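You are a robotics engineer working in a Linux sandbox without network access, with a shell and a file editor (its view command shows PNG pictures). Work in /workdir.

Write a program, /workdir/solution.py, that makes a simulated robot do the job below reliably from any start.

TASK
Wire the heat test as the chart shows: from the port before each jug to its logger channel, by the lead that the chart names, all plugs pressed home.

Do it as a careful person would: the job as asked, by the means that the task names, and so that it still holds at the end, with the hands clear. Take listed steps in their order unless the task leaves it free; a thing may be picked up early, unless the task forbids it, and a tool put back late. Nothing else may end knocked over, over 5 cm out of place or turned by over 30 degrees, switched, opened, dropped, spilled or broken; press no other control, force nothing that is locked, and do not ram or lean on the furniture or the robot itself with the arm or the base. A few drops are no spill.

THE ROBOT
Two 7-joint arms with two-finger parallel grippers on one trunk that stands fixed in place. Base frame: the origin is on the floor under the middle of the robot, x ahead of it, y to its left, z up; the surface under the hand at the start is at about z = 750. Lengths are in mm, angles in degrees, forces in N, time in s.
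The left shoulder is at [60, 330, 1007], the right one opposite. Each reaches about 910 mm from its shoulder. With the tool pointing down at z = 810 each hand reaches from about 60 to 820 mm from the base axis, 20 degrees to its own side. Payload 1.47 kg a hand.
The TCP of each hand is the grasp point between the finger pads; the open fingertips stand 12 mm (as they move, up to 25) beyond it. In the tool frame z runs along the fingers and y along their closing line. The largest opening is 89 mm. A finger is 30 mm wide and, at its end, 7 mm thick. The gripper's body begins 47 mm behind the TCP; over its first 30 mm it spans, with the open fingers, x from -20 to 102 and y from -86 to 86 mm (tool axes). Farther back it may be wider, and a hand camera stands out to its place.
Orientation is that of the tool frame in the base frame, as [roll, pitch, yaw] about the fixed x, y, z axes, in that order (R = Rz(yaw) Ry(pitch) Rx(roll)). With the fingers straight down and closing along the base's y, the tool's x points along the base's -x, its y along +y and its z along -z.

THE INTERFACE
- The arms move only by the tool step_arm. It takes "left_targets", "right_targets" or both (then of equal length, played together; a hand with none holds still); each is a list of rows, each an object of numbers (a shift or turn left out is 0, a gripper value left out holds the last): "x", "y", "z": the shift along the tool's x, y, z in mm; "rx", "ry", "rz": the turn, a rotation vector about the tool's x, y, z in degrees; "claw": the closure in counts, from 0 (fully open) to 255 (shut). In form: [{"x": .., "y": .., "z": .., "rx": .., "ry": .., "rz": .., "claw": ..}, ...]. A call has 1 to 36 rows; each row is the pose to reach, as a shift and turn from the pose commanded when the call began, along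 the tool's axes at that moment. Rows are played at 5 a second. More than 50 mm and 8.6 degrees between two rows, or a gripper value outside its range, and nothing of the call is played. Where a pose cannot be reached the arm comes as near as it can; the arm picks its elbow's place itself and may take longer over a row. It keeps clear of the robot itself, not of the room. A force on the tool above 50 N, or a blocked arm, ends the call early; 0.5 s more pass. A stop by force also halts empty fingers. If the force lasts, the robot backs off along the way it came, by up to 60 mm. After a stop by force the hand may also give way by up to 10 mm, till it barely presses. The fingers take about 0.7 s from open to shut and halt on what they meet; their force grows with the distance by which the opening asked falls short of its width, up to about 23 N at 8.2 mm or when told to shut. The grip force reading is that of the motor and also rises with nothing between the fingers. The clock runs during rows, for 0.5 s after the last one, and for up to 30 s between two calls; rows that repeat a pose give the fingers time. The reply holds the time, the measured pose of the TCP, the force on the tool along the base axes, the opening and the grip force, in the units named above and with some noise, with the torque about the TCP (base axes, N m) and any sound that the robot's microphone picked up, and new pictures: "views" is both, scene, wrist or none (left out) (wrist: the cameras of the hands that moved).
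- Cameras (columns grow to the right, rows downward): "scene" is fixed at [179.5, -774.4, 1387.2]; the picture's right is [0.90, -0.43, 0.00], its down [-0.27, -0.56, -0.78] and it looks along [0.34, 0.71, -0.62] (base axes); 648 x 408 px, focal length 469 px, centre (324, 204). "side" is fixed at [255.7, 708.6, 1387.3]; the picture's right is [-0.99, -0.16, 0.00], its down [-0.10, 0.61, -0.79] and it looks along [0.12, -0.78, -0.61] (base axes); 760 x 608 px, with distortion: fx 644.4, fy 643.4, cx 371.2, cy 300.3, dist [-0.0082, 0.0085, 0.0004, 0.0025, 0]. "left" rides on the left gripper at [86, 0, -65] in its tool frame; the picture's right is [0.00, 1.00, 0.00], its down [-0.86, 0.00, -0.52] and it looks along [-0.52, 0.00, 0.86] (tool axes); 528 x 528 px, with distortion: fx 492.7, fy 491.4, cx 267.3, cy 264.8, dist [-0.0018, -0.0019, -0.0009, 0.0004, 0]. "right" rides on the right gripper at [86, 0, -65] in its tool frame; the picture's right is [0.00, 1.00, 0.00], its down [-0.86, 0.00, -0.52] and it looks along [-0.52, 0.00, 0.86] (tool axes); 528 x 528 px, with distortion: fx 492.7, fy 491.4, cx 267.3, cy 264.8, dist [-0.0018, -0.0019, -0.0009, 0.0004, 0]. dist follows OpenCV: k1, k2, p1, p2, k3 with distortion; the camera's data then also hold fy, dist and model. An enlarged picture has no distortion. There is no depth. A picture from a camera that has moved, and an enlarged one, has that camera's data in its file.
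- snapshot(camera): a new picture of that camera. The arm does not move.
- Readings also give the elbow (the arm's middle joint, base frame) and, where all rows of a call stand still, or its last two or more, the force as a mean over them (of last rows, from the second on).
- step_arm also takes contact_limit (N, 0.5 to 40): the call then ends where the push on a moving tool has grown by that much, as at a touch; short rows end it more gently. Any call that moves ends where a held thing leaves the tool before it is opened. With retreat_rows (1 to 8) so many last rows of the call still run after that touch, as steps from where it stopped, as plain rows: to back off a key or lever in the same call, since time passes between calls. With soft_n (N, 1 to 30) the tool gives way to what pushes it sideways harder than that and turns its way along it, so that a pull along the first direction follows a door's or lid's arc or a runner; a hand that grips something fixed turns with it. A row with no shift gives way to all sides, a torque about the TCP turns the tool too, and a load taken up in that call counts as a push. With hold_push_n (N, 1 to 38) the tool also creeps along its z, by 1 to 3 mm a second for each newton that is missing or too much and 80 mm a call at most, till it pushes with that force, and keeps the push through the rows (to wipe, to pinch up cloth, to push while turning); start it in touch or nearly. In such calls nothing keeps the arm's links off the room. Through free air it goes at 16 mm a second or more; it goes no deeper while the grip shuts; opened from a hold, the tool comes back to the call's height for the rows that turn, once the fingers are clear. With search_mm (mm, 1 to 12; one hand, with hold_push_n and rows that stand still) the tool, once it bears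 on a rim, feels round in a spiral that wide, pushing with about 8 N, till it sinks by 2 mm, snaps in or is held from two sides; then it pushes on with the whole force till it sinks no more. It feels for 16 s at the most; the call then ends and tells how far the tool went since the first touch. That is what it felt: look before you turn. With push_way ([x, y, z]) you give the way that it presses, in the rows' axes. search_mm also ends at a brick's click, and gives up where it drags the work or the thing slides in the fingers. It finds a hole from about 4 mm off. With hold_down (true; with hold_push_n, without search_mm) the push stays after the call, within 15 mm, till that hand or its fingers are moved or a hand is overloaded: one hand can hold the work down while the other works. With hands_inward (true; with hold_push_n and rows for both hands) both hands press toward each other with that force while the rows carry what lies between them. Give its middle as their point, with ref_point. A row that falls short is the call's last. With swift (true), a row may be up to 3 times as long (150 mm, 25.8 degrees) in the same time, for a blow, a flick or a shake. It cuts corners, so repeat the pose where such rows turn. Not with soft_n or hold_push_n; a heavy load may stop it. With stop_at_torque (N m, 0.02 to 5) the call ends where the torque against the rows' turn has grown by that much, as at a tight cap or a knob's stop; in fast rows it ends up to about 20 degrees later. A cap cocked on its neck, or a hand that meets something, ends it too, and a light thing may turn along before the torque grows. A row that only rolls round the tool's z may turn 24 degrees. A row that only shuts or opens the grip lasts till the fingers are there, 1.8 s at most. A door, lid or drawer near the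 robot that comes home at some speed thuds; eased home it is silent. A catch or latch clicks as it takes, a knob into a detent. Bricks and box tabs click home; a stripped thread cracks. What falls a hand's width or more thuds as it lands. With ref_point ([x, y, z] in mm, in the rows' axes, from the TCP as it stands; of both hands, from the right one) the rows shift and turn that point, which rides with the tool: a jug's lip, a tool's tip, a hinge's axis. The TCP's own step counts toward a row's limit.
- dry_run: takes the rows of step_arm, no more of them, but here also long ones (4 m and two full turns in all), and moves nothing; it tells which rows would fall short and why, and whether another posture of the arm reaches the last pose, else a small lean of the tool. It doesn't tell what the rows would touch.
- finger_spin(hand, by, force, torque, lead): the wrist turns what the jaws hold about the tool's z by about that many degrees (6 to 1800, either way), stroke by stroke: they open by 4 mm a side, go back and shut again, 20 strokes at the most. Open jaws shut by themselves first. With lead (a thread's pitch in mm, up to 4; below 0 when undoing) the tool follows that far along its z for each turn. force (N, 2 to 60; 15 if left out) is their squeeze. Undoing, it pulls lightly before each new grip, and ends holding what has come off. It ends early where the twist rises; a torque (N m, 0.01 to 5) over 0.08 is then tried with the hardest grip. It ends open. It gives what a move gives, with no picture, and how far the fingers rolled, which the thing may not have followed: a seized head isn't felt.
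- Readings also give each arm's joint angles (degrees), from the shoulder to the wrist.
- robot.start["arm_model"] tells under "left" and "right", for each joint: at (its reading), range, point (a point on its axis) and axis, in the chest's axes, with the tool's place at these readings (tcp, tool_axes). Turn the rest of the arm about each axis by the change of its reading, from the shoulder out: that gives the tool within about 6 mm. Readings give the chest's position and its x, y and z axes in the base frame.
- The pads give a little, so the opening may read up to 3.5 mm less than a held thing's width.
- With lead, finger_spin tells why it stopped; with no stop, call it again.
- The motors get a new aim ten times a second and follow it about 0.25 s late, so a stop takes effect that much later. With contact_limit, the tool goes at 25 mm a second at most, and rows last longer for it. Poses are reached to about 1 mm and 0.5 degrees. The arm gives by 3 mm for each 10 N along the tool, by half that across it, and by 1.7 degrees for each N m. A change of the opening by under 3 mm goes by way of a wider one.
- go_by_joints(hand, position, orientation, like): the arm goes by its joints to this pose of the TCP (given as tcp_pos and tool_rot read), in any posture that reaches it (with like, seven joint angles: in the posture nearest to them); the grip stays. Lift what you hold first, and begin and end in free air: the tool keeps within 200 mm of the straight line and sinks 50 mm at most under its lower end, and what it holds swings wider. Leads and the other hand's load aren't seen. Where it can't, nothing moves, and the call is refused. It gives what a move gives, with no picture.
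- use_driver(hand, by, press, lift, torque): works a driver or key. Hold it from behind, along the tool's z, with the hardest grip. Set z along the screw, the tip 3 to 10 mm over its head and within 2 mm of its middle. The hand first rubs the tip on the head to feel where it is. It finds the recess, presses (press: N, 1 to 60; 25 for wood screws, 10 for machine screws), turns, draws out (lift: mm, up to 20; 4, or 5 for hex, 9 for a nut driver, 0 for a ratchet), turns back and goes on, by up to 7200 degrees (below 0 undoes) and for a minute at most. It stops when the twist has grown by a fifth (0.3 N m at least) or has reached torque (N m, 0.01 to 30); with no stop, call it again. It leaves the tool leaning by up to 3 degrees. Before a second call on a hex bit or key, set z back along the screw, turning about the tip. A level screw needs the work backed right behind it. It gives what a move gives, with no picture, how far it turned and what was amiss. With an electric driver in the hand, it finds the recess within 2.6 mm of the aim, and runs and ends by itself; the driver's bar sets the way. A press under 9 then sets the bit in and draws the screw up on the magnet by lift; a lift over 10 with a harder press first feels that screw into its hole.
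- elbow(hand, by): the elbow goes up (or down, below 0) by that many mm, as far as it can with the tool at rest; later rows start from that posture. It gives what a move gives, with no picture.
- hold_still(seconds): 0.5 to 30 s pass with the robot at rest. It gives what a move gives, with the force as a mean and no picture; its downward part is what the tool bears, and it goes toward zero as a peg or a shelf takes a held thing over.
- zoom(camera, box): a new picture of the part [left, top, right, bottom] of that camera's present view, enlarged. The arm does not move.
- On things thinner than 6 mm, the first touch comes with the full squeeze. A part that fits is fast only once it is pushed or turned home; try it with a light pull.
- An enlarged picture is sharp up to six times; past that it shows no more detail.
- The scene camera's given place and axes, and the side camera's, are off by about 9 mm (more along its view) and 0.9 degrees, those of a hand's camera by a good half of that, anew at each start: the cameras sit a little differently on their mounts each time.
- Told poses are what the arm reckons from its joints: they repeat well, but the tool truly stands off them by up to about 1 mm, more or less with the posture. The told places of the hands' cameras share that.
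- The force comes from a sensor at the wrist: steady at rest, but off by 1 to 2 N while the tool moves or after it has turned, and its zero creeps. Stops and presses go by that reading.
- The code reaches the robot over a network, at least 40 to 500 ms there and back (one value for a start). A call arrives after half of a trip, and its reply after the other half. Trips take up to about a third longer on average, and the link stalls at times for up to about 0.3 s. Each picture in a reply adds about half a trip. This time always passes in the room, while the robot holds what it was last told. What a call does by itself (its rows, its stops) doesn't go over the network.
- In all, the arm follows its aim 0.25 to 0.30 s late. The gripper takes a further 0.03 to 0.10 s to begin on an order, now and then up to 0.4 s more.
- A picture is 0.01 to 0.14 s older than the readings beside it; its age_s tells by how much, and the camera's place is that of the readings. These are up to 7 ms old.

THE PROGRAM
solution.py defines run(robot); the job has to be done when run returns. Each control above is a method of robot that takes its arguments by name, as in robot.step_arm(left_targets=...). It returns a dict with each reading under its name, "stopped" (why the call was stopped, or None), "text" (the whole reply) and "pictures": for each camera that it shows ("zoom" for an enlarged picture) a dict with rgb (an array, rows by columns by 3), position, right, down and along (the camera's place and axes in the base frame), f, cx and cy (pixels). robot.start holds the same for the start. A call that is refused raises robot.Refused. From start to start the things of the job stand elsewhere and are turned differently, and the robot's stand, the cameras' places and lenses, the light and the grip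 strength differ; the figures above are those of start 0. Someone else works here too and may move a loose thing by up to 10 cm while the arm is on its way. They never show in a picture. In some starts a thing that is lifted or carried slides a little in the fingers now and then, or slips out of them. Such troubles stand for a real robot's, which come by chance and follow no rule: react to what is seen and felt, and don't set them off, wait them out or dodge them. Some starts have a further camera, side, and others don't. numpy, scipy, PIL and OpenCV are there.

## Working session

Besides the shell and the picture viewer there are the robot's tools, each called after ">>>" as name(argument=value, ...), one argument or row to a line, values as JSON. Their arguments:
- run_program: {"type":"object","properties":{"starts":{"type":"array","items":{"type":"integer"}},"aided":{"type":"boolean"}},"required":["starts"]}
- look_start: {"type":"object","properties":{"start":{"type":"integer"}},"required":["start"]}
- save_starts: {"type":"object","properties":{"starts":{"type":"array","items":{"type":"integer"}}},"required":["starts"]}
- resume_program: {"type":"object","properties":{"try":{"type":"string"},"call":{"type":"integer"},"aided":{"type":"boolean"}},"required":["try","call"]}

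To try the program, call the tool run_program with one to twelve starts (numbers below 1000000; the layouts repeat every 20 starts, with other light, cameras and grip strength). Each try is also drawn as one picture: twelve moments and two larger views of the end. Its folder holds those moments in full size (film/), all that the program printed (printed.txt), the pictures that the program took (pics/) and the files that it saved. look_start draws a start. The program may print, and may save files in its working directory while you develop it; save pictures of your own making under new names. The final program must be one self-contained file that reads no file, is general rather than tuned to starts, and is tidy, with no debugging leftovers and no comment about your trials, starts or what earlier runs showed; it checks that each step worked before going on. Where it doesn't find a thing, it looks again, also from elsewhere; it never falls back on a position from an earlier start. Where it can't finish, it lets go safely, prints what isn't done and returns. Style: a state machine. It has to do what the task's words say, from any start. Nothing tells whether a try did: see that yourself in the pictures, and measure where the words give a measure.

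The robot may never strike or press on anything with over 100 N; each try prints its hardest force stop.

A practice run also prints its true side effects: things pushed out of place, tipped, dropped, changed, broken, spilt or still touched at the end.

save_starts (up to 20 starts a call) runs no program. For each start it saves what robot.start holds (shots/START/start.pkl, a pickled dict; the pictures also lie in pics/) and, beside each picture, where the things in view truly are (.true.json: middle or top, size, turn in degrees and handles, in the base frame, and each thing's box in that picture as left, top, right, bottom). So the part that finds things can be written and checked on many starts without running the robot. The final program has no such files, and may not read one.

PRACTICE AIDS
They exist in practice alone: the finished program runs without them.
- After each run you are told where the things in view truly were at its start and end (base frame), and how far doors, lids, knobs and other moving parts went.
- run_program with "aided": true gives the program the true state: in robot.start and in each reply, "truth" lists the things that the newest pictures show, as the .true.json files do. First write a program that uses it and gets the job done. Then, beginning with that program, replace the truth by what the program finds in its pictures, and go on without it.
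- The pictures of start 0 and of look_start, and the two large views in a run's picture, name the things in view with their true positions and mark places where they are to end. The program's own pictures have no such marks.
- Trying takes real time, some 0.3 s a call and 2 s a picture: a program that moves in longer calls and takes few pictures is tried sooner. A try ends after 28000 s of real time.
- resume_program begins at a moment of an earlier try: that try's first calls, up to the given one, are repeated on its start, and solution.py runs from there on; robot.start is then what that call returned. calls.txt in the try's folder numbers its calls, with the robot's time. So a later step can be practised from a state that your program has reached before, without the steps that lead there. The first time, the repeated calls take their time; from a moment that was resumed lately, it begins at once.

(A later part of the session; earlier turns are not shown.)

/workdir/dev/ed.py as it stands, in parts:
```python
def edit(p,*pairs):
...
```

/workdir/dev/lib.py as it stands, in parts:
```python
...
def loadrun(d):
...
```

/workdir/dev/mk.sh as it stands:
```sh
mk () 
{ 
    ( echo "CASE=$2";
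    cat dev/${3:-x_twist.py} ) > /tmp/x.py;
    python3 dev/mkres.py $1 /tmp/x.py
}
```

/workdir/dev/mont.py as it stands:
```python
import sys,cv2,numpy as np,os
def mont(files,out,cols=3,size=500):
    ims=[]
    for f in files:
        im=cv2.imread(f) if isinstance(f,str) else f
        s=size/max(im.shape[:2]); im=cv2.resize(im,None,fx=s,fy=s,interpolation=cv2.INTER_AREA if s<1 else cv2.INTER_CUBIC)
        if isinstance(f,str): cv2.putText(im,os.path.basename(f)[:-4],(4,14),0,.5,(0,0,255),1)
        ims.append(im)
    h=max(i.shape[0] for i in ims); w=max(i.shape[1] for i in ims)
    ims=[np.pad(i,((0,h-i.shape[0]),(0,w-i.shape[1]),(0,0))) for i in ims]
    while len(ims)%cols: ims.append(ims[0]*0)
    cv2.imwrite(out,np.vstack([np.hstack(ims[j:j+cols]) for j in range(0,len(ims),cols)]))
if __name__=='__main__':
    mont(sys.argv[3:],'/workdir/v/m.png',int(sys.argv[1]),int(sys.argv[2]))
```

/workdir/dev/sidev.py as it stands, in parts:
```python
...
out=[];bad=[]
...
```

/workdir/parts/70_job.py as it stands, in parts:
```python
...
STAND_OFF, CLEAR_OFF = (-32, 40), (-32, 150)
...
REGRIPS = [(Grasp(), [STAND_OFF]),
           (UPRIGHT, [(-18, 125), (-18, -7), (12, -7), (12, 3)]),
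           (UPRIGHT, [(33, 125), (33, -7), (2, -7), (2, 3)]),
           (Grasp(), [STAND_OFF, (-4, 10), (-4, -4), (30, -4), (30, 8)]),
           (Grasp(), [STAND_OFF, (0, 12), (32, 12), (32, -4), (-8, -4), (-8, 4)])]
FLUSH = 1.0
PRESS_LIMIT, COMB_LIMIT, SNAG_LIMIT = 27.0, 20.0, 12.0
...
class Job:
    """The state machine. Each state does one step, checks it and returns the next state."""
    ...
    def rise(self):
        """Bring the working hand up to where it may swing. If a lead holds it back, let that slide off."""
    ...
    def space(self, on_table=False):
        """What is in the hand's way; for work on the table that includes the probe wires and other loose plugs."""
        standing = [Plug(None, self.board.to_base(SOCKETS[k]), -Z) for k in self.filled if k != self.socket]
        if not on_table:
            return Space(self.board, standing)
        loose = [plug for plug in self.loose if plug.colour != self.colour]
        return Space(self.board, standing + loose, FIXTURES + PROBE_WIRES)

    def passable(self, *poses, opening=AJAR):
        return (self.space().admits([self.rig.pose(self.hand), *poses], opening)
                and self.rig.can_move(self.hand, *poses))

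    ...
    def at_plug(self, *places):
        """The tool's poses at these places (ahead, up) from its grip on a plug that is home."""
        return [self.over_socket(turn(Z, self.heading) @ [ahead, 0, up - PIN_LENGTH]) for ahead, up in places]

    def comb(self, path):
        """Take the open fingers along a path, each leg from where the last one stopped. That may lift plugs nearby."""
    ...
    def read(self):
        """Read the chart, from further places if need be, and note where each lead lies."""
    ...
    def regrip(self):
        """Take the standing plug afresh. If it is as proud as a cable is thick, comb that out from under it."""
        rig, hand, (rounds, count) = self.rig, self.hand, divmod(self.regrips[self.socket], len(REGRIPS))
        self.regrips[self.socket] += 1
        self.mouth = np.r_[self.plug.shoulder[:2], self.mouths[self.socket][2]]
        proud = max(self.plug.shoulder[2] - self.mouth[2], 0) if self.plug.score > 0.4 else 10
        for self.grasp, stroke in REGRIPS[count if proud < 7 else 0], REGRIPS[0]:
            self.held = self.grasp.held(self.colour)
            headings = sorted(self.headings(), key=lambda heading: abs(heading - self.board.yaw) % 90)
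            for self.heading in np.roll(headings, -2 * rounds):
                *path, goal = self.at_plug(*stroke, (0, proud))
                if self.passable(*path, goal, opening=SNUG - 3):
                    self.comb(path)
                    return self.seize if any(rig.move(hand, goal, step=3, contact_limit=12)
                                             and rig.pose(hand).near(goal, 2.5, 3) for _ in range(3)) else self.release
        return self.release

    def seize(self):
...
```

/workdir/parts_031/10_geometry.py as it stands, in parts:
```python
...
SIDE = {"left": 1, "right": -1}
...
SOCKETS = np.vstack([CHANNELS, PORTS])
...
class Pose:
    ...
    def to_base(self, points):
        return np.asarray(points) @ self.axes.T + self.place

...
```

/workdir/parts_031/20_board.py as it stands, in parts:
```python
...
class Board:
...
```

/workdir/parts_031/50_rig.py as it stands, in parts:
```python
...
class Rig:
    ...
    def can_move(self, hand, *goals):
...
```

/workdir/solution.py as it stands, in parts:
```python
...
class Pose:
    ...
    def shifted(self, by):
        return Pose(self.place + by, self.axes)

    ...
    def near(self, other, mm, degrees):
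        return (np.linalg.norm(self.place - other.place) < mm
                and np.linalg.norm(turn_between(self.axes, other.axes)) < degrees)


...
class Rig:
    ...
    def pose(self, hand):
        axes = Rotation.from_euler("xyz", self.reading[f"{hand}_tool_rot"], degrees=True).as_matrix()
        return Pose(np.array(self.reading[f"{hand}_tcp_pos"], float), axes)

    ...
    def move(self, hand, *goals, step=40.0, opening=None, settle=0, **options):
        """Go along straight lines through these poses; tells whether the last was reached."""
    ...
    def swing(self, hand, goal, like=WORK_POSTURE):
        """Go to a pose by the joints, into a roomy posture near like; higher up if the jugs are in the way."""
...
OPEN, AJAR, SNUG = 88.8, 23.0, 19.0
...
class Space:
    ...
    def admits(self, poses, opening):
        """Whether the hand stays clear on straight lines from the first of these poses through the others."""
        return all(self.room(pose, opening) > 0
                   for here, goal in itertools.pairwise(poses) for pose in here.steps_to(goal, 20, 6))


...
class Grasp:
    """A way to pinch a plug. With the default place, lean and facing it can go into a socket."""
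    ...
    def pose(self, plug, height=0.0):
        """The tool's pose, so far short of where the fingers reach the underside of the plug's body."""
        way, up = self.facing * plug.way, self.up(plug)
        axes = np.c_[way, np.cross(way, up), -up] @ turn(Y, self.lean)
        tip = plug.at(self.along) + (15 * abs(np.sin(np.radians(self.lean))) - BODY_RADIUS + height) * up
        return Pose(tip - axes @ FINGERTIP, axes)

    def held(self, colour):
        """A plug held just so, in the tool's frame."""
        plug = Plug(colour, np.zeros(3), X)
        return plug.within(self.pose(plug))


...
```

```bash
cd /workdir && cat dev/x_side.py; cat runs/035_start91/printed.txt; head -40 runs/035_start91/trace.txt | cut -c1-240
```

```text
def main(job,tap):
    rig=job.rig; h=job.hand=CASE['hand']; job.board=job.boards[h]; done(job,*CASE['done']); k=job.socket=CASE['socket']; job.filled[k]=h; job.colour=CASE['colour']
    job.mouth=job.mouths[k]=job.board.to_base(SOCKETS[k]+[0,-.3,-.4]); job.grasp=Grasp(); job.held=Grasp().held(job.colour)
    job.heading=job.headings()[0]; job.regrips[k]=1
    o=OTHER[h]; pose=camera_pose(job.mouth+20*Z,420,35*SIDE[h],58); rig.swing(o,pose); rig.move(o,pose,settle=1)
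    def pic(t): tap.tag=t; rig.zoom(o)
    job.verify()
    for hd,d in CASE['ways']:
        if job.plug.shoulder[2]-job.mouth[2]<1: break
        job.mouth=np.r_[job.plug.shoulder[:2],job.mouth[2]]
        R=turn(Z,job.board.yaw-hd*SIDE[h])
        P=lambda a,u: Pose(job.mouth+R@[a*d,0,u+25],R@TOOL_DOWN)
        print('room',[round(job.space().room(P(a,u),20),1) for a,u in((-25,130),(-25,1.5),(0,1.5))])
        print('go',job.go(*job.at_plug(CLEAR_OFF),P(-25,130),opening=20)); pic('above')
        print('down',rig.move(h,P(-25,1.0),step=5,contact_limit=8),rig.force(h),rig.pose(h).place-P(-25,0).place); pic('down')
        u=max(rig.pose(h).place[2]-P(0,0).place[2],1.0)
        print('sweep',rig.move(h,P(-25,u),P(4,u),step=2,contact_limit=22),rig.force(h),rig.pose(h).place-P(0,0).place); pic('swept')
        rig.move(h,rig.pose(h).shifted(6*Z),step=3,contact_limit=10)
        if rig.move(h,P(0,u+6),step=3,contact_limit=10):
            rig.grip(h,0); job.held=job.plug.within(rig.pose(h))
            if job.holds(): job.press(); pic('pressed')
        rig.grip(h,21)
        for n in range(4): print(rig.move(h,rig.pose(h).shifted(35*Z),contact_limit=12)); rig.move(o,rig.pose(o).shifted(35*Z)); pic("up")
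        job.revisit(); job.verify()
room [np.float64(73.3), np.float64(1.1), np.float64(1.1)]
go True
down True [ 0.2  0.1 -0.4] [-0.  -0.   1.1]
sweep False [ 0.5 -8.7  1.2] [ 2.6 -2.9  1.7]
False
True
True
True
room [np.float64(38.4), np.float64(1.1), np.float64(1.1)]
go True
down True [ 0.5 -0.5  8.6] [0.4 0.4 5. ]
sweep True [0.  3.6 5.7] [-2.1  0.3  2.7]
False
True
True
True
verify press revisit verify press revisit verify | t 835.0 calls 85 pics 19 {'snap': 1} 3.1/1.16 4.3/0.85 0.7/1.03
1 go_by_joints left {} t 704.6 [411.1, 167.1, 1028.3] [179.9, 26.9, 144.8] F [0.0, -0.1, 0.0] w 88.8 q [-31, -52, 41, 145, 52, 62, 129] e [-0.01, 0.01, 0.0] 
2 step_arm left {'left_targets': 2} t 705.8 [412.4, 167.6, 1028.4] [180.0, 26.9, 145.3] F [-0.1, 0.2, 0.2] w 88.8 q [-31, -52, 41, 145, 53, 62, 129] e [-0.03, -0.01, -0.01] 
== verify yellow right 1 
3 snapshot right {} taken pic 0
     fit yellow [-1.3 45.8 57.7] head 90 tilt 0.3 s 1.16 moved [-1.3  1.1  0.1] 
4 dry_run right {'right_targets': 7} every row is in reach pic 1
5 step_arm right {'right_targets': 15} t 710.4 [615.3, -0.1, 959.6] [179.9, -0.1, -89.7] F [0.1, 0.1, -0.1] w 20.8 q [-119, -48, 125, 64, 38, 85, 103] e [0.0, 0.01, -0.01] 
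6 zoom left {'box': [176, 176, 352, 352]} 2.99 times; it has an f, cx and cy of its own pic 1
7 step_arm right {'right_targets': 22, 'contact_limit': 8} t 715.9 [615.3, 0.6, 850.6] [179.9, 0.0, -89.8] F [0.0, -0.1, 0.0] w 20.8 q [-117, -54, 128, 75, 42, 71, 100] e [-0.01, 0.0, 0.0] 
8 step_arm right {'right_targets': 4, 'contact_limit': 8} t 717.5 [615.6, 0.0, 830.9] [-179.6, 0.0, -89.7] F [0.2, 0.1, -0.4] w 20.8 q [-117, -54, 130, 77, 42, 68, 99] e [-0.01, 0.03, 0.01] 
9 zoom left {'box': [176, 176, 352, 352]} 2.99 times; it has an f, cx and cy of its own pic 2
10 step_arm right {'right_targets': 16, 'contact_limit': 22} t 722.4 [618.1, 22.1, 831.5] [179.8, -0.6, -90.0] F [0.5, -8.7, 1.2] w 20.4 q [-119, -57, 130, 70, 42, 71, 103] e [-0.16, -0.02, 0.03] 
11 zoom left {'box': [176, 176, 352, 352]} 2.99 times; it has an f, cx and cy of its own pic 3
12 step_arm right {'right_targets': 2, 'contact_limit': 10} t 724.0 [615.9, 27.7, 835.6] [179.7, -0.2, -89.7] F [0.6, -2.1, -1.7] w 19.9 q [-118, -57, 131, 69, 42, 72, 103] e [-0.05, -0.03, -0.03] 
13 step_arm right {'right_targets': 1, 'contact_limit': 10} t 725.1 [615.4, 26.6, 838.9] [-179.8, 0.6, -89.7] F [1.4, -0.3, -1.2] w 19.9 q [-118, -56, 130, 71, 42, 71, 102] e [-0.02, 0.1, -0.01] 
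14 step_arm right {'right_targets': 1} t 726.5 [616.1, 26.4, 838.6] [-179.6, 0.6, -89.7] F [3.4, 0.6, 0.0] w 14.7 q [-118, -56, 130, 71, 42, 70, 102] e [-0.01, 0.09, -0.01] 
== press yellow right 1 
15 step_arm right {'right_targets': 4} t 728.0 [616.4, 26.5, 838.5] [-179.8, 0.5, -89.7] F [-1.5, -1.3, 5.6] w 14.7 q [-118, -56, 130, 71, 43, 71, 102] e [-0.09, 0.15, -0.02] 
16 step_arm right {'right_targets': 4} t 729.6 [616.6, 26.5, 838.5] [-179.8, 0.5, -89.7] F [-3.9, -2.6, 11.3] w 14.7 q [-118, -56, 130, 71, 43, 71, 102] e [-0.16, 0.26, -0.03] 
17 step_arm right {'right_targets': 4} t 731.2 [616.6, 26.4, 838.2] [-179.6, 0.6, -89.6] F [-4.1, -1.6, 16.4] w 14.7 q [-118, -56, 130, 71, 43, 70, 102] e [-0.17, 0.34, -0.02] 
18 step_arm right {'right_targets': 4} t 732.8 [616.3, 26.2, 837.9] [-179.4, 0.7, -89.6] F [-4.4, -2.0, 20.1] w 14.7 q [-118, -56, 130, 72, 43, 70, 102] e [-0.14, 0.34, -0.02] 
19 step_arm right {'right_targets': 4} t 734.3 [616.1, 26.2, 837.6] [-179.2, 0.8, -89.6] F [-3.5, -2.1, 22.1] w 14.7 q [-117, -56, 130, 72, 43, 70, 102] e [-0.15, 0.34, -0.03] 
20 step_arm right {'right_targets': 4} t 735.9 [615.9, 26.2, 837.5] [-179.0, 0.8, -89.6] F [-2.0, -1.8, 22.6] w 14.7 q [-117, -56, 130, 72, 43, 69, 102] e [-0.15, 0.23, -0.02] 
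21 step_arm right {'right_targets': 4} t 737.5 [615.9, 26.2, 837.4] [-178.9, 0.8, -89.6] F [-2.4, -2.1, 24.1] w 14.7 q [-117, -56, 130, 72, 43, 69, 101] e [-0.16, 0.27, -0.01] 
22 step_arm right {'right_targets': 4} t 739.1 [615.9, 26.1, 837.6] [-178.9, 0.9, -89.6] F [-3.0, -1.3, 25.2] w 14.7 q [-117, -56, 130, 72, 43, 69, 101] e [-0.15, 0.25, -0.01] 
23 step_arm right {'right_targets': 4} t 740.6 [615.7, 26.1, 837.6] [-178.7, 1.0, -89.6] F [-1.2, -0.6, 24.8] w 14.7 q [-117, -56, 130, 73, 43, 69, 101] e [-0.09, 0.16, -0.01] 
24 step_arm right {'right_targets': 4} t 742.2 [615.7, 26.1, 837.6] [-178.7, 1.0, -89.6] F [-1.7, -0.5, 26.3] w 14.7 q [-117, -56, 130, 73, 43, 69, 101] e [-0.12, 0.15, -0.01] 
25 step_arm right {'right_targets': 4} t 743.8 [615.7, 26.1, 837.6] [-178.7, 1.0, -89.6] F [-1.5, -0.8, 26.4] w 14.7 q [-117, -56, 130, 73, 43, 69, 101] e [-0.09, 0.19, -0.01] 
26 step_arm right {'right_targets': 4} t 745.4 [615.5, 26.0, 837.6] [-178.5, 1.1, -89.6] F [0.2, 0.1, 25.6] w 14.7 q [-116, -56, 130, 73, 43, 68, 101] e [-0.1, 0.14, -0.01] 
27 step_arm right {'right_targets': 4} t 746.9 [615.5, 26.0, 837.6] [-178.5, 1.1, -89.6] F [-0.1, -0.5, 26.8] w 14.7 q [-116, -56, 130, 74, 43, 68, 101] e [-0.06, 0.17, -0.01] 
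28 step_arm right {'right_targets': 4} t 748.5 [615.5, 26.0, 837.5] [-178.5, 1.1, -89.6] F [-0.3, -0.3, 26.9] w 14.7 q [-116, -56, 130, 74, 43, 68, 101] e [-0.08, 0.16, -0.01] 
29 step_arm right {'right_targets': 4} t 750.0 [615.5, 26.0, 837.5] [-178.5, 1.1, -89.6] F [-0.4, -0.2, 26.8] w 14.7 q [-116, -56, 130, 74, 43, 68, 101] e [-0.1, 0.14, -0.02] 
30 step_arm right {'right_targets': 4} t 751.6 [615.5, 26.1, 837.5] [-178.5, 1.1, -89.6] F [-0.3, -0.3, 26.7] w 14.7 q [-116, -56, 130, 74, 43, 68, 101] e [-0.07, 0.16, -0.01] 
31 step_arm right {'right_targets': 4} t 753.2 [615.5, 26.0, 837.5] [-178.5, 1.1, -89.6] F [3.0, 1.1, 19.7] w 14.7 q [-116, -56, 130, 74, 44, 68, 101] e [0.03, 0.0, 0.0] 
32 zoom left {'box': [176, 176, 352, 352]} 2.99 times; it has an f, cx and cy of its own pic 4
33 step_arm right {'right_targets': 1} t 755.6 [615.5, 26.0, 838.0] [-178.6, 1.1, -89.6] F [0.7, -0.2, -0.1] w 20.8 q [-116, -56, 129, 74, 44, 69, 101] e [0.0, 0.08, 0.0] 
34 step_arm right {'right_targets': 1, 'contact_limit': 12} t 757.8 [612.4, 23.5, 854.5] [-179.7, 0.3, -89.7] F [2.5, 0.3, -3.2] w 21.2 q [-116, -55, 128, 72, 42, 72, 102] e [-0.07, -0.08, -0.01] 
35 step_arm left {'left_targets': 1} t 758.7 [412.9, 167.8, 1063.3] [179.9, 27.0, 145.3] F [0.0, 0.0, 0.0] w 88.8 q [-32, -52, 38, 140, 49, 67, 132] e [-0.01, 0.0, -0.01] 
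36 zoom left {'box': [176, 176, 352, 352]} 2.99 times; it has an f, cx and cy of its own pic 5
37 step_arm right {'right_targets': 1, 'contact_limit': 12} t 761.3 [611.7, 23.4, 890.4] [-179.7, 0.3, -89.7] F [0.1, -0.2, -0.2] w 20.8 q [-116, -53, 126, 69, 41, 76, 103] e [0.02, -0.01, 0.0] 
```

```bash
cd /workdir && cat > /tmp/e.py <<'EOF'
exec(open('dev/ed.py').read())
edit('parts/70_job.py',
('''           (Grasp(), [STAND_OFF, (-4, 10), (-4, -4), (30, -4), (30, 8)]),
           (Grasp(), [STAND_OFF, (0, 12), (32, 12), (32, -4), (-8, -4), (-8, 4)])]''',
'''           (Grasp(), [CLEAR_OFF, STAND_OFF, (-4, 10), (-4, -4), (30, -4), (30, 8)]),
           (Grasp(), [CLEAR_OFF, STAND_OFF, (0, 12), (32, 12), (32, -4), (-8, -4), (-8, 4)])]'''),
('''        for self.grasp, stroke in REGRIPS[count if proud < 7 else 0], REGRIPS[0]:
            self.held = self.grasp.held(self.colour)
            headings = sorted(self.headings(), key=lambda heading: abs(heading - self.board.yaw) % 90)
            for self.heading in np.roll(headings, -2 * rounds):
                *path, goal = self.at_plug(*stroke, (0, proud))
                if self.passable(*path, goal, opening=SNUG - 3):
                    self.comb(path)
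                    return self.seize if any(rig.move(hand, goal, step=3, contact_limit=12)
                                             and rig.pose(hand).near(goal, 2.5, 3) for _ in range(3)) else self.release
        return self.release
''',
'''        self.grasp, stroke = REGRIPS[count if proud < 7 else 0]
        self.held = self.grasp.held(self.colour)
        headings = sorted(self.headings(), key=lambda heading: abs(np.sin(np.radians(2 * (heading - self.board.yaw)))))
        for self.heading in np.roll(headings, -2 * rounds):
            *path, goal = self.at_plug(*stroke, (0, proud))
            if not self.space().admits([*path, goal], SNUG - 3):
                continue
            if stroke[0] != STAND_OFF:
                self.rise()
                rig.swing(hand, path[0].shifted(70 * Z))
            if self.passable(*path, goal, opening=SNUG - 3):
                self.comb(path)
                return self.seize if any(rig.move(hand, goal, step=3, contact_limit=SNAG_LIMIT)
                                         and rig.pose(hand).near(goal, 2.5, 3) for _ in range(3)) else self.release
        return self.revisit
'''))
EOF
python3 /tmp/e.py; . dev/mk.sh; mk 031_start91 "dict(hand='right',socket=1,colour='yellow',done=(9,3,7,4,8,0,6))" x_go.py; tail -12 solution.py | cut -c1-200
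```

```text
def plugs(job,tap,c): return [t['centre'] for t in tap.truth if t['name']==c+' plug']

import base64,zlib
OLD=_pickle.loads(zlib.decompress(base64.b64decode(b'eJzt1ntwXNV9AGD5IWOIIYSmKRR3oiQtFY4l9LIsDPFuEGEB1YaaOkBsj7KSVlqBrJWlFX4UG9pgjJMlJubS1KZJzJCXSZs2GYYJ0GFVIAWKTQjkRdI0YN4YqCl1KBNIenfvXVl+YHemf7SZ+b7
CASE=dict(hand='right',socket=1,colour='yellow',done=(9,3,7,4,8,0,6))
def main(job,tap):
    rig=job.rig; h=job.hand=CASE['hand']; job.board=job.boards[h]; done(job,*CASE['done']); k=job.socket=CASE['socket']; job.filled[k]=h; job.colour=CASE['colour']
    for j in job.filled: job.mouths[j]=job.boards[job.filled[j]].to_base(SOCKETS[j]+[0,0,CASE.get('dz',0)])
    job.pressed|=job.seated; job.mouth=job.mouths[k]; job.grasp=Grasp(); job.held=Grasp().held(job.colour)
    job.heading=job.headings()[0]; job.regrips[k]=CASE.get('count',0)
    job.wiring={c:s for c,s in job.wiring.items() if s[1] in job.filled}
    go_on(job.verify)
```

>>> resume_program(
  try="031_start91",
  call=389,
)

```text
start 91: the program ran to its end; ended at 1564 s after 417 calls; force stops 0; side effects: none; picture: runs/037_start91/film.png
truly, at the start (base frame, mm): yellow lead middle [430.0, 53.0, 753.0]; yellow plug middle [440.0, 337.0, 757.0], turned 179.0 degrees; yellow plug middle [427.0, -232.0, 757.0], turned 7.0 degrees; white lead middle [413.0, -54.0, 753.0]; white plug middle [427.0, 228.0, 757.0], turned 0.0 degrees; white plug middle [387.0, -336.0, 757.0], turned 175.0 degrees; orange lead middle [468.0, -37.0, 753.0]; orange plug middle [470.0, 248.0, 757.0], turned 0.0 degrees; orange plug middle [461.0, -322.0, 757.0], turned 179.0 degrees; purple lead middle [524.0, -9.0, 753.0]; purple plug middle [527.0, 276.0, 757.0], turned -1.0 degrees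; purple plug middle [516.0, -294.0, 757.0], turned 178.0 degrees
truly, at the end (base frame, mm): yellow lead middle [572.0, 102.0, 803.0]; yellow plug middle [589.0, 255.0, 793.0], turned 137.0 degrees; yellow plug middle [617.0, 25.0, 812.0], turned 16.0 degrees; white lead middle [573.0, 5.0, 811.0]; white plug middle [589.0, 145.0, 793.0], turned -25.0 degrees; white plug middle [617.0, -65.0, 809.0], turned -174.0 degrees; orange lead middle [580.0, -33.0, 808.0]; orange plug middle [617.0, 55.0, 809.0], turned -23.0 degrees; orange plug middle [589.0, -185.0, 793.0], turned 150.0 degrees; purple lead middle [657.0, -146.0, 802.0]; purple plug middle [617.0, -35.0, 809.0], turned -19.0 degrees; purple plug middle [589.0, -295.0, 793.0], turned 149.0 degrees; brass guide bush middle [690.0, 660.0, 763.0], turned -90.0 degrees; grey spacer middle [670.0, 790.0, 772.0], turned -90.0 degrees
Not done: the yellow lead is not home in channel 2.
verify regrip seize press release verify regrip seize press release revisit verify regrip revisit verify regrip seize press release verify regrip revisit verify regrip seize press release verify regrip seize press release revisit verify regrip revisit verify regrip seize press release verify regrip seize press release verify regrip seize press release verify regrip seize press release revisit verify regrip revisit verify regrip seize press release verify regrip seize press release verify regrip seize press release verify withdraw choose revisit verify regrip seize press release verify withdraw choose inspect finish | t 1563.5 calls 416 pics 21 {'snap': 2} 2.7/1.16 2.0/0.89 3.0/0.94 2.8/0.98 2.5/0.87 3.2/1.04 2.6/1.08 2.8/0.90 2.7/1.06 2.4/0.88 2.6/0.88 2.2/0.94 2.5/1.05 2.5/0.93 2.8/0.89 2.7/0.86 2.4/1.12 1.9/1.11 -0.5/1.06
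```

```bash
cd /workdir && awk '/^== press/{p=1} /^== (release|verify|regrip|revisit|seize)/{p=0} !p' runs/037_start91/trace.txt | sed -E "s/ e \[[^]]*\]//; s/'contact_limit': /c/; s/stopped in row [0-9]+ \((left|right) hand\): //; s/'right_targets': //" | cut -c1-250 | sed -n 10,110p
```

```text
== release yellow right 1 
20 step_arm right {1} t 735.7 [594.8, 23.9, 839.5] [179.7, 47.0, -174.9] F [0.2, 0.1, 0.2] w 20.4 q [-110, -46, 153, 92, 129, -20, 95] 
21 step_arm right {4} t 737.2 [559.5, 18.0, 860.5] [-179.3, 43.2, -174.1] F [0.3, 0.3, -0.5] w 20.4 q [-113, -38, 160, 95, 132, -26, 88] 
== verify yellow right 1 
22 snapshot right {} taken pic 1
     fit yellow [-0.5 46.3 57. ] head -90 tilt 0.1 s 0.89 moved [-0.5  1.3 -1. ] 
== regrip yellow right 1 
23 step_arm right {5, c12.0} t 745.3 [559.3, 17.3, 1030.5] [-179.2, 43.2, -174.1] F [0.1, 0.2, -0.4] w 20.4 q [-122, -28, 166, 75, 151, -47, 56] 
24 go_by_joints right {} t 749.3 [616.1, 0.3, 1033.3] [-179.9, 1.1, -90.0] F [0.0, 0.6, 0.1] w 20.4 q [-123, -53, 112, 48, 50, 100, 103] 
25 dry_run right {6} every row is in reach pic 2
26 step_arm right {4, c12.0} t 753.2 [616.9, -1.1, 962.9] [180.0, 1.1, -89.7] F [0.0, -0.3, 0.0] w 18.5 q [-116, -54, 112, 63, 50, 89, 98] 
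27 step_arm right {22, c12.0} t 758.3 [616.5, -1.6, 896.8] [180.0, 1.1, -89.7] F [0.0, 0.4, -0.2] w 18.5 q [-112, -58, 113, 72, 53, 81, 95] 
28 step_arm right {22, c12.0} t 763.5 [616.9, -1.4, 830.7] [180.0, 1.1, -89.7] F [0.1, -0.1, 0.1] w 18.5 q [-112, -62, 116, 76, 57, 75, 93] 
29 step_arm right {10, c20.0} t 766.5 [619.1, 12.3, 831.1] [179.7, -0.5, -90.3] F [-0.8, -0.1, 1.0] w 19.5 q [-113, -64, 116, 70, 56, 77, 97] ["the force on the tool changed by as much as was asked; the commanded pose now lies on the row's line, as f
30 step_arm right {4, c12.0} t 768.1 [619.0, 12.1, 841.3] [179.8, 1.2, -89.9] F [-0.9, 0.3, -0.8] w 18.9 q [-113, -63, 116, 72, 56, 77, 96] 
31 step_arm right {3, c12.0} t 769.4 [616.9, 17.3, 839.8] [-179.6, 0.7, -89.9] F [0.0, -0.9, -0.1] w 18.5 q [-112, -63, 115, 72, 56, 77, 96] 
== seize yellow right 1 
32 step_arm right {1} t 770.6 [616.7, 17.5, 839.9] [-179.6, 0.7, -89.9] F [-0.4, -0.3, 0.5] w 14.7 q [-112, -63, 115, 72, 56, 77, 96] 
== release yellow right 1 
50 step_arm right {1} t 799.7 [615.6, 16.6, 838.3] [-179.0, 1.6, -89.7] F [-1.3, -0.5, -0.3] w 20.4 q [-111, -63, 115, 74, 57, 75, 95] 
51 step_arm right {4} t 801.2 [612.4, -16.5, 862.3] [179.4, 0.5, -90.1] F [0.4, 0.0, 0.2] w 20.8 q [-111, -60, 113, 77, 55, 79, 93] 
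== revisit yellow right 1 
52 step_arm right {5, c12.0} t 808.7 [612.4, -15.4, 1029.8] [179.3, 0.4, -90.0] F [-0.4, -0.3, -0.2] w 20.8 q [-120, -53, 109, 52, 50, 100, 100] 
53 go_by_joints right {} t 811.2 [408.0, -146.8, 1167.8] [-179.9, -1.3, -139.9] F [-0.1, -0.1, -0.4] w 20.8 q [-55, -32, 56, 95, 26, 104, 142] 
54 dry_run right {6} every row is in reach pic 2
55 step_arm right {12} t 814.7 [571.9, -3.7, 878.4] [179.8, 45.1, -147.8] F [-0.5, -0.2, -0.2] w 18.5 q [-81, -43, 113, 120, 112, 24, 100] 
== verify yellow right 1 
56 snapshot right {} taken pic 2
     fit yellow [-0.8 45.5 58. ] head 90 tilt 0.6 s 0.94 moved [-0.8  0.5  0. ] 
== regrip yellow right 1 
== revisit yellow right 1 
57 step_arm right {4, c12.0} t 822.1 [571.9, -3.4, 1031.2] [179.8, 45.1, -147.8] F [0.2, 0.1, 0.1] w 18.5 q [-64, -33, 89, 119, 74, 29, 130] 
58 go_by_joints right {} t 824.6 [407.3, -147.0, 1168.3] [-179.9, -1.0, -139.6] F [0.0, 0.2, -0.2] w 18.5 q [-56, -33, 56, 95, 27, 104, 141] 
59 dry_run right {6} every row is in reach pic 3
60 step_arm right {12} t 828.3 [571.7, -5.8, 877.5] [-179.9, 44.6, -147.8] F [0.0, 0.0, 0.3] w 18.5 q [-82, -42, 113, 120, 110, 24, 100] 
== verify yellow right 1 
61 snapshot right {} taken pic 3
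     fit yellow [-0.8 45.9 57.8] head 90 tilt 0.3 s 0.98 moved [-0.8  0.9 -0.2] 
== regrip yellow right 1 
62 step_arm right {4, c12.0} t 835.7 [572.2, -5.5, 1029.9] [180.0, 44.6, -147.8] F [0.2, 0.0, 0.1] w 18.5 q [-64, -34, 89, 119, 73, 29, 130] 
63 go_by_joints right {} t 840.6 [563.4, 20.3, 1057.7] [179.8, 44.9, -174.7] F [0.1, -0.1, -0.2] w 18.5 q [-94, -56, 85, 75, -123, -57, 1] 
64 dry_run right {8} every row is in reach pic 4
65 step_arm right {4, c12.0} t 844.4 [563.8, 20.0, 988.4] [-179.6, 44.9, -174.8] F [0.0, -0.1, 0.0] w 18.5 q [-89, -59, 88, 86, -120, -48, -2] 
66 step_arm right {22, c12.0} t 849.5 [564.3, 20.7, 923.8] [-179.6, 44.9, -174.8] F [0.6, 0.2, 0.1] w 18.5 q [-88, -61, 94, 94, -115, -40, -6] 
67 step_arm right {15, c12.0} t 853.3 [563.6, 19.4, 877.5] [179.7, 45.3, -174.8] F [-0.1, -0.1, -0.2] w 18.5 q [-88, -59, 101, 100, -111, -31, -11] 
68 step_arm right {14, c12.0} t 856.9 [591.5, 22.6, 848.1] [179.7, 44.9, -174.9] F [0.1, 0.4, 0.4] w 18.5 q [-94, -62, 105, 94, -108, -30, -12] 
69 step_arm right {5, c12.0} t 858.6 [592.0, 22.1, 836.4] [-179.9, 45.1, -174.6] F [-0.2, -0.4, 3.3] w 18.5 q [-95, -63, 106, 95, -107, -29, -13] 
70 step_arm right {12, c20.0} t 861.8 [620.2, 27.5, 834.8] [179.7, 44.6, -175.0] F [-10.6, -1.5, 3.8] w 19.1 q [-101, -68, 105, 85, -107, -34, -9] 
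71 step_arm right {5, c12.0} t 863.6 [621.3, 25.5, 840.9] [-179.3, 44.6, -174.4] F [-6.2, -1.3, -3.7] w 18.9 q [-101, -69, 104, 84, -108, -35, -8] 
72 step_arm right {9, c12.0} t 866.2 [598.7, 23.5, 846.0] [179.8, 45.6, -175.1] F [0.0, 0.0, 0.1] w 18.5 q [-95, -63, 105, 92, -108, -30, -11] 
73 step_arm right {2, c12.0} t 867.4 [595.9, 23.0, 841.6] [179.9, 45.1, -175.1] F [0.0, 0.1, 0.3] w 18.5 q [-95, -63, 106, 93, -108, -30, -11] 
== seize yellow right 1 
74 step_arm right {1} t 868.5 [596.1, 23.3, 841.5] [179.9, 45.1, -175.0] F [0.1, 1.4, 0.6] w 14.7 q [-95, -64, 106, 93, -108, -30, -11] 
== release yellow right 1 
92 step_arm right {1} t 896.9 [596.1, 23.4, 837.3] [179.5, 47.1, -175.6] F [-0.2, -0.3, 0.6] w 20.8 q [-94, -62, 107, 96, -106, -26, -14] 
93 step_arm right {4} t 898.4 [559.6, 19.6, 863.2] [-180.0, 43.2, -174.4] F [0.1, 0.3, 0.0] w 20.8 q [-89, -60, 102, 99, -110, -33, -12] 
== verify yellow right 1 
94 snapshot right {} taken pic 4
     fit yellow [-0.2 46.5 57.5] head -90 tilt 0.2 s 0.87 moved [-0.2  1.5 -0.5] 
== regrip yellow right 1 
== revisit yellow right 1 
95 step_arm right {5, c12.0} t 906.7 [559.3, 20.0, 1030.0] [180.0, 43.2, -174.3] F [0.1, -0.1, 0.1] w 20.8 q [-92, -58, 86, 79, -121, -56, -1] 
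96 go_by_joints right {} t 911.3 [407.7, -146.7, 1168.5] [-179.9, -1.4, -139.8] F [0.3, 0.2, -0.2] w 20.8 q [-55, -32, 56, 95, 26, 104, 142] 
97 dry_run right {6} every row is in reach pic 5
98 step_arm right {12} t 914.8 [572.7, -3.5, 878.6] [179.8, 45.3, -148.0] F [-0.2, 0.3, -0.2] w 18.9 q [-81, -43, 113, 120, 112, 24, 100] 
== verify yellow right 1 
99 snapshot right {} taken pic 5
     fit yellow [-1.2 45.8 58.2] head 90 tilt 0.4 s 1.04 moved [-1.2  0.8  0.2] 
== regrip yellow right 1 
100 dry_run right {3} every row is in reach pic 6
101 step_arm right {3, c12.0} t 917.0 [564.6, 10.8, 878.6] [-179.9, 45.1, -164.5] F [0.1, -0.1, 0.1] w 18.9 q [-78, -46, 118, 118, 94, 9, 136] 
102 step_arm right {17, c12.0} t 921.2 [594.9, 20.3, 841.3] [-180.0, 44.6, -165.0] F [0.3, 0.2, -0.3] w 18.9 q [-86, -54, 122, 110, 99, 11, 134] 
== seize yellow right 1 
103 step_arm right {1} t 922.6 [595.0, 20.1, 841.4] [-179.9, 44.6, -165.0] F [0.2, 0.1, 0.0] w 14.7 q [-86, -54, 122, 110, 99, 11, 134] 
== release yellow right 1 
121 step_arm right {1} t 951.3 [595.6, 20.7, 833.4] [-180.0, 46.7, -165.3] F [-0.2, 0.1, 0.0] w 20.8 q [-86, -57, 122, 109, 108, 10, 127] 
122 step_arm right {4} t 952.9 [561.1, 10.5, 863.3] [-180.0, 43.0, -164.6] F [0.1, 0.0, 0.4] w 20.8 q [-80, -47, 119, 118, 92, 10, 138] 
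== verify yellow right 1 
123 snapshot right {} taken pic 6
     fit yellow [-1.3 45.8 57.6] head -90 tilt 0.4 s 1.08 moved [-1.3  0.8 -0.4] 
== regrip yellow right 1 
124 step_arm right {5, c12.0} t 960.9 [560.7, 10.6, 1030.0] [-180.0, 43.0, -164.6] F [0.3, 0.0, 0.0] w 20.8 q [-62, -44, 88, 118, 59, 29, 164] 
125 go_by_joints right {} t 963.3 [615.2, -1.4, 1033.6] [-180.0, 1.1, -89.8] F [0.0, 0.3, 0.1] w 20.8 q [-123, -52, 114, 48, 48, 100, 103] 
126 dry_run right {6} every row is in reach pic 7
127 step_arm right {4, c12.0} t 967.1 [616.1, -0.7, 962.6] [179.9, 1.1, -89.9] F [-0.2, -0.3, 0.2] w 18.9 q [-115, -54, 112, 64, 50, 89, 98] 
128 step_arm right {22, c12.0} t 972.3 [616.3, -1.2, 897.8] [179.9, 1.1, -89.9] F [0.1, 0.0, -0.2] w 18.9 q [-112, -58, 113, 72, 53, 82, 96] 
129 step_arm right {22, c12.0} t 977.5 [615.9, -0.3, 833.8] [-179.9, 0.6, -89.9] F [0.2, 0.0, -0.2] w 18.9 q [-111, -62, 115, 75, 56, 76, 94] 
130 step_arm right {1, c12.0} t 978.6 [616.2, -0.8, 830.7] [-180.0, 1.1, -89.4] F [-0.1, 0.2, 0.0] w 18.9 q [-112, -62, 116, 76, 57, 75, 93] 
131 step_arm right {10, c20.0} t 981.4 [618.7, 17.7, 831.4] [179.9, -0.1, -90.3] F [-1.9, -14.4, 3.3] w 19.1 q [-113, -64, 116, 70, 56, 77, 97] 
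132 step_arm right {4, c12.0} t 982.9 [616.7, 27.5, 839.4] [179.9, 2.0, -89.6] F [0.6, -2.0, -2.0] w 18.9 q [-113, -63, 116, 70, 57, 77, 96] 
133 step_arm right {4, c12.0} t 984.5 [615.5, 18.3, 842.2] [-180.0, 1.2, -89.5] F [0.2, -0.2, 0.0] w 18.9 q [-112, -62, 117, 72, 55, 76, 96] 
== seize yellow right 1 
134 step_arm right {1} t 985.7 [616.1, 17.9, 842.2] [-179.9, 1.2, -89.5] F [2.5, -0.4, 0.0] w 14.7 q [-112, -62, 117, 72, 55, 76, 96] 
== release yellow right 1 
152 step_arm right {1} t 1014.4 [615.6, 17.5, 841.4] [-178.7, 2.2, -89.6] F [0.7, 0.2, 0.2] w 20.8 q [-111, -62, 116, 75, 57, 74, 95] 
153 step_arm right {4} t 1016.0 [611.4, -17.1, 861.5] [178.9, 0.0, -89.6] F [0.7, 0.0, 0.0] w 20.8 q [-111, -59, 114, 76, 54, 79, 93] 
== revisit yellow right 1 
154 step_arm right {5, c12.0} t 1023.6 [611.4, -17.8, 1029.8] [178.9, 0.0, -89.6] F [-0.1, -0.2, 0.0] w 20.8 q [-121, -52, 110, 52, 49, 100, 100] 
155 go_by_joints right {} t 1026.0 [407.6, -147.7, 1168.2] [180.0, -1.0, -139.5] F [0.0, -0.4, 0.0] w 20.8 q [-55, -33, 55, 95, 27, 104, 142] 
156 dry_run right {6} every row is in reach pic 7
157 step_arm right {12} t 1029.5 [572.6, -5.2, 877.6] [-179.9, 44.7, -148.0] F [-0.1, 0.1, 0.1] w 18.5 q [-82, -43, 113, 120, 110, 24, 101] 
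```

```bash
cd /workdir && cat > /tmp/t.py <<'EOF'
exec(open('dev/lib.py').read())
log,ex=loadrun('runs/037_start91')
class R: start=ex['start']
job=Job(R); job.hand='right'; job.board=Board(*ex['board'])
for k in (9,3,7,4,8,0,6,1): job.filled[k]='right'
for hand in SIDE:
  job.hand=hand
  for k in job.filled:
    job.socket=k; job.mouth=job.board.to_base(SOCKETS[k]+[-1,1,0]); out=[]
    for job.grasp,stroke in REGRIPS:
        job.held=job.grasp.held('yellow'); r=[]
        for job.heading in job.headings():
            P=job.at_plug(*stroke,(0,3))
            r.append('%d:'%round(job.heading-job.board.yaw)+''.join(str(int(job.space().admits(P,o))) for o in (16,19)))
        out.append(' '.join(r))
    print(hand,k,' | '.join(out))
EOF
python3 /tmp/t.py
```

```text
left 9 -32:11 -42:11 -24:11 -15:11 -52:11 -5:11 10:11 -65:11 |  |  | -32:11 -42:11 -24:11 -15:11 -52:11 -5:11 10:11 -65:11 | -32:11 -42:11 -24:11 -15:11 -52:11 -5:11 10:11 -65:11
left 3 -32:11 -42:11 -24:11 -15:11 -52:00 -5:11 10:11 -65:00 | -90:11 -80:11 | -90:01 -80:00 | -32:00 -42:00 -24:00 -15:10 -52:00 -5:11 10:11 -65:00 | -32:00 -42:00 -24:00 -15:10 -52:00 -5:11 10:11 -65:00
left 7 -32:11 -42:11 -24:11 -15:11 -52:11 -5:11 10:11 -65:11 |  |  | -32:11 -42:11 -24:11 -15:11 -52:11 -5:11 10:11 -65:11 | -32:11 -42:11 -24:11 -15:11 -52:11 -5:11 10:11 -65:11
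left 4 -32:00 -24:11 -15:11 -5:11 10:11 | -90:01 | -90:11 | -32:00 -24:00 -15:00 -5:10 10:00 | -32:00 -24:00 -15:00 -5:10 10:00
left 8 -32:11 -42:11 -24:11 -15:11 -52:11 -5:11 10:11 -65:11 |  |  | -32:11 -42:11 -24:11 -15:11 -52:11 -5:11 10:11 -65:11 | -32:11 -42:11 -24:11 -15:11 -52:11 -5:11 10:11 -65:11
left 0 -32:11 -42:11 -24:11 -15:11 -52:11 -5:11 10:11 | -90:00 | -90:01 | -32:00 -42:00 -24:00 -15:10 -52:00 -5:11 10:11 | -32:00 -42:00 -24:00 -15:10 -52:00 -5:11 10:11
left 6 -32:11 -42:11 -24:11 -15:11 -52:11 -5:11 10:11 -65:11 |  |  | -32:11 -42:11 -24:11 -15:11 -52:11 -5:11 10:11 -65:11 | -32:11 -42:11 -24:11 -15:11 -52:11 -5:11 10:11 -65:11
left 1 -32:00 -24:11 -15:11 -5:11 10:11 | -90:01 | -90:11 | -32:00 -24:00 -15:00 -5:10 10:00 | -32:00 -24:00 -15:00 -5:10 10:00
right 9 -22:11 -10:11 5:11 15:11 24:11 32:11 42:11 52:11 65:11 |  |  | -22:11 -10:11 5:11 15:11 24:11 32:11 42:11 52:11 65:11 | -22:11 -10:11 5:11 15:11 24:11 32:11 42:11 52:11 65:11
right 3 32:00 24:11 15:11 5:11 -10:11 | 90:01 80:00 | 90:11 80:11 | 32:00 24:00 15:11 5:11 -10:11 | 32:00 24:00 15:00 5:11 -10:11
right 7 -22:11 -10:11 5:11 15:11 24:11 32:11 42:11 52:11 65:11 |  |  | -22:11 -10:11 5:11 15:11 24:11 32:11 42:11 52:11 65:00 | -22:11 -10:11 5:11 15:11 24:11 32:11 42:11 52:11 65:00
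right 4 32:11 42:11 24:11 15:11 52:11 5:11 -10:11 65:11 | 90:11 80:11 | 90:01 80:00 | 32:00 42:00 24:00 15:00 52:00 5:10 -10:10 65:00 | 32:00 42:00 24:00 15:00 52:00 5:10 -10:10 65:00
right 8 -22:11 -10:11 5:11 15:11 24:11 32:11 42:11 52:11 65:11 |  |  | -22:11 -10:11 5:11 15:11 24:11 32:11 42:11 52:11 65:11 | -22:11 -10:11 5:11 15:11 24:11 32:11 42:11 52:11 65:11
right 0 32:00 24:11 15:11 5:11 -10:11 | 90:01 80:00 | 90:00 80:00 | 32:00 24:00 15:11 5:11 -10:11 | 32:00 24:00 15:00 5:11 -10:11
right 6 -22:11 -10:11 5:11 15:11 24:11 32:11 42:11 52:11 65:11 |  |  | -22:11 -10:11 5:11 15:11 24:11 32:11 42:11 52:11 65:11 | -22:11 -10:11 5:11 15:11 24:11 32:11 42:11 52:11 65:11
right 1 32:11 42:11 24:11 15:11 52:00 5:11 -10:11 65:11 | 90:11 80:11 | 90:01 80:00 | 32:00 42:00 24:00 15:00 52:00 5:10 -10:10 65:00 | 32:00 42:00 24:00 15:00 52:00 5:10 -10:10 65:00
```

```bash
cd /workdir && cat > /tmp/e.py <<'EOF'
exec(open('dev/ed.py').read())
edit('parts/70_job.py',
('''            if not self.space().admits([*path, goal], SNUG - 3):
''','''            if not any(self.space().admits([*path, goal], opening) for opening in (SNUG - 3, SNUG + 1)):
'''),
('''            if self.passable(*path, goal, opening=SNUG - 3):
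''','''            if self.passable(path[0], opening=SNUG - 3) and rig.can_move(hand, *path, goal):
'''))
EOF
python3 /tmp/e.py; . dev/mk.sh; mk 031_start91 "dict(hand='right',socket=1,colour='yellow',done=(9,3,7,4,8,0,6))" x_go.py
```

```text
(no output)
```

>>> resume_program(
  try="031_start91",
  call=389,
)

```text
start 91: the program ran to its end; ended at 1271 s after 281 calls; force stops 1, the hardest at 50 N; side effects: none; picture: runs/038_start91/film.png
truly, at the start (base frame, mm): yellow lead middle [430.0, 53.0, 753.0]; yellow plug middle [440.0, 337.0, 757.0], turned 179.0 degrees; yellow plug middle [427.0, -232.0, 757.0], turned 7.0 degrees; white lead middle [413.0, -54.0, 753.0]; white plug middle [427.0, 228.0, 757.0], turned 0.0 degrees; white plug middle [387.0, -336.0, 757.0], turned 175.0 degrees; orange lead middle [468.0, -37.0, 753.0]; orange plug middle [470.0, 248.0, 757.0], turned 0.0 degrees; orange plug middle [461.0, -322.0, 757.0], turned 179.0 degrees; purple lead middle [524.0, -9.0, 753.0]; purple plug middle [527.0, 276.0, 757.0], turned -1.0 degrees; purple plug middle [516.0, -294.0, 757.0], turned 178.0 degrees
truly, at the end (base frame, mm): yellow lead middle [579.0, 73.0, 837.0]; yellow plug middle [589.0, 255.0, 793.0], turned 137.0 degrees; yellow plug middle [617.0, 25.0, 809.0], turned -9.0 degrees; white lead middle [580.0, 0.0, 818.0]; white plug middle [589.0, 145.0, 793.0], turned -25.0 degrees; white plug middle [617.0, -65.0, 809.0], turned -174.0 degrees; orange lead middle [585.0, -42.0, 820.0]; orange plug middle [617.0, 55.0, 811.0], turned -40.0 degrees; orange plug middle [589.0, -185.0, 793.0], turned 150.0 degrees; purple lead middle [657.0, -153.0, 816.0]; purple plug middle [617.0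, -35.0, 809.0], turned -17.0 degrees; purple plug middle [589.0, -295.0, 793.0], turned 149.0 degrees; brass guide bush middle [690.0, 660.0, 763.0], turned -90.0 degrees; grey spacer middle [670.0, 790.0, 772.0], turned -90.0 degrees
verify regrip seize press release verify regrip seize press release revisit verify regrip seize press release revisit verify regrip seize press release verify regrip seize press release verify regrip seize press release verify regrip seize press release revisit verify regrip seize press release revisit verify withdraw choose revisit verify withdraw choose inspect finish | t 1271.1 calls 280 pics 12 {'snap': 1} 2.7/1.16 2.4/0.88 2.9/0.96 4.1/0.98 2.5/0.90 2.6/0.88 2.4/1.06 3.4/1.09 -0.4/1.11 0.9/1.11
```

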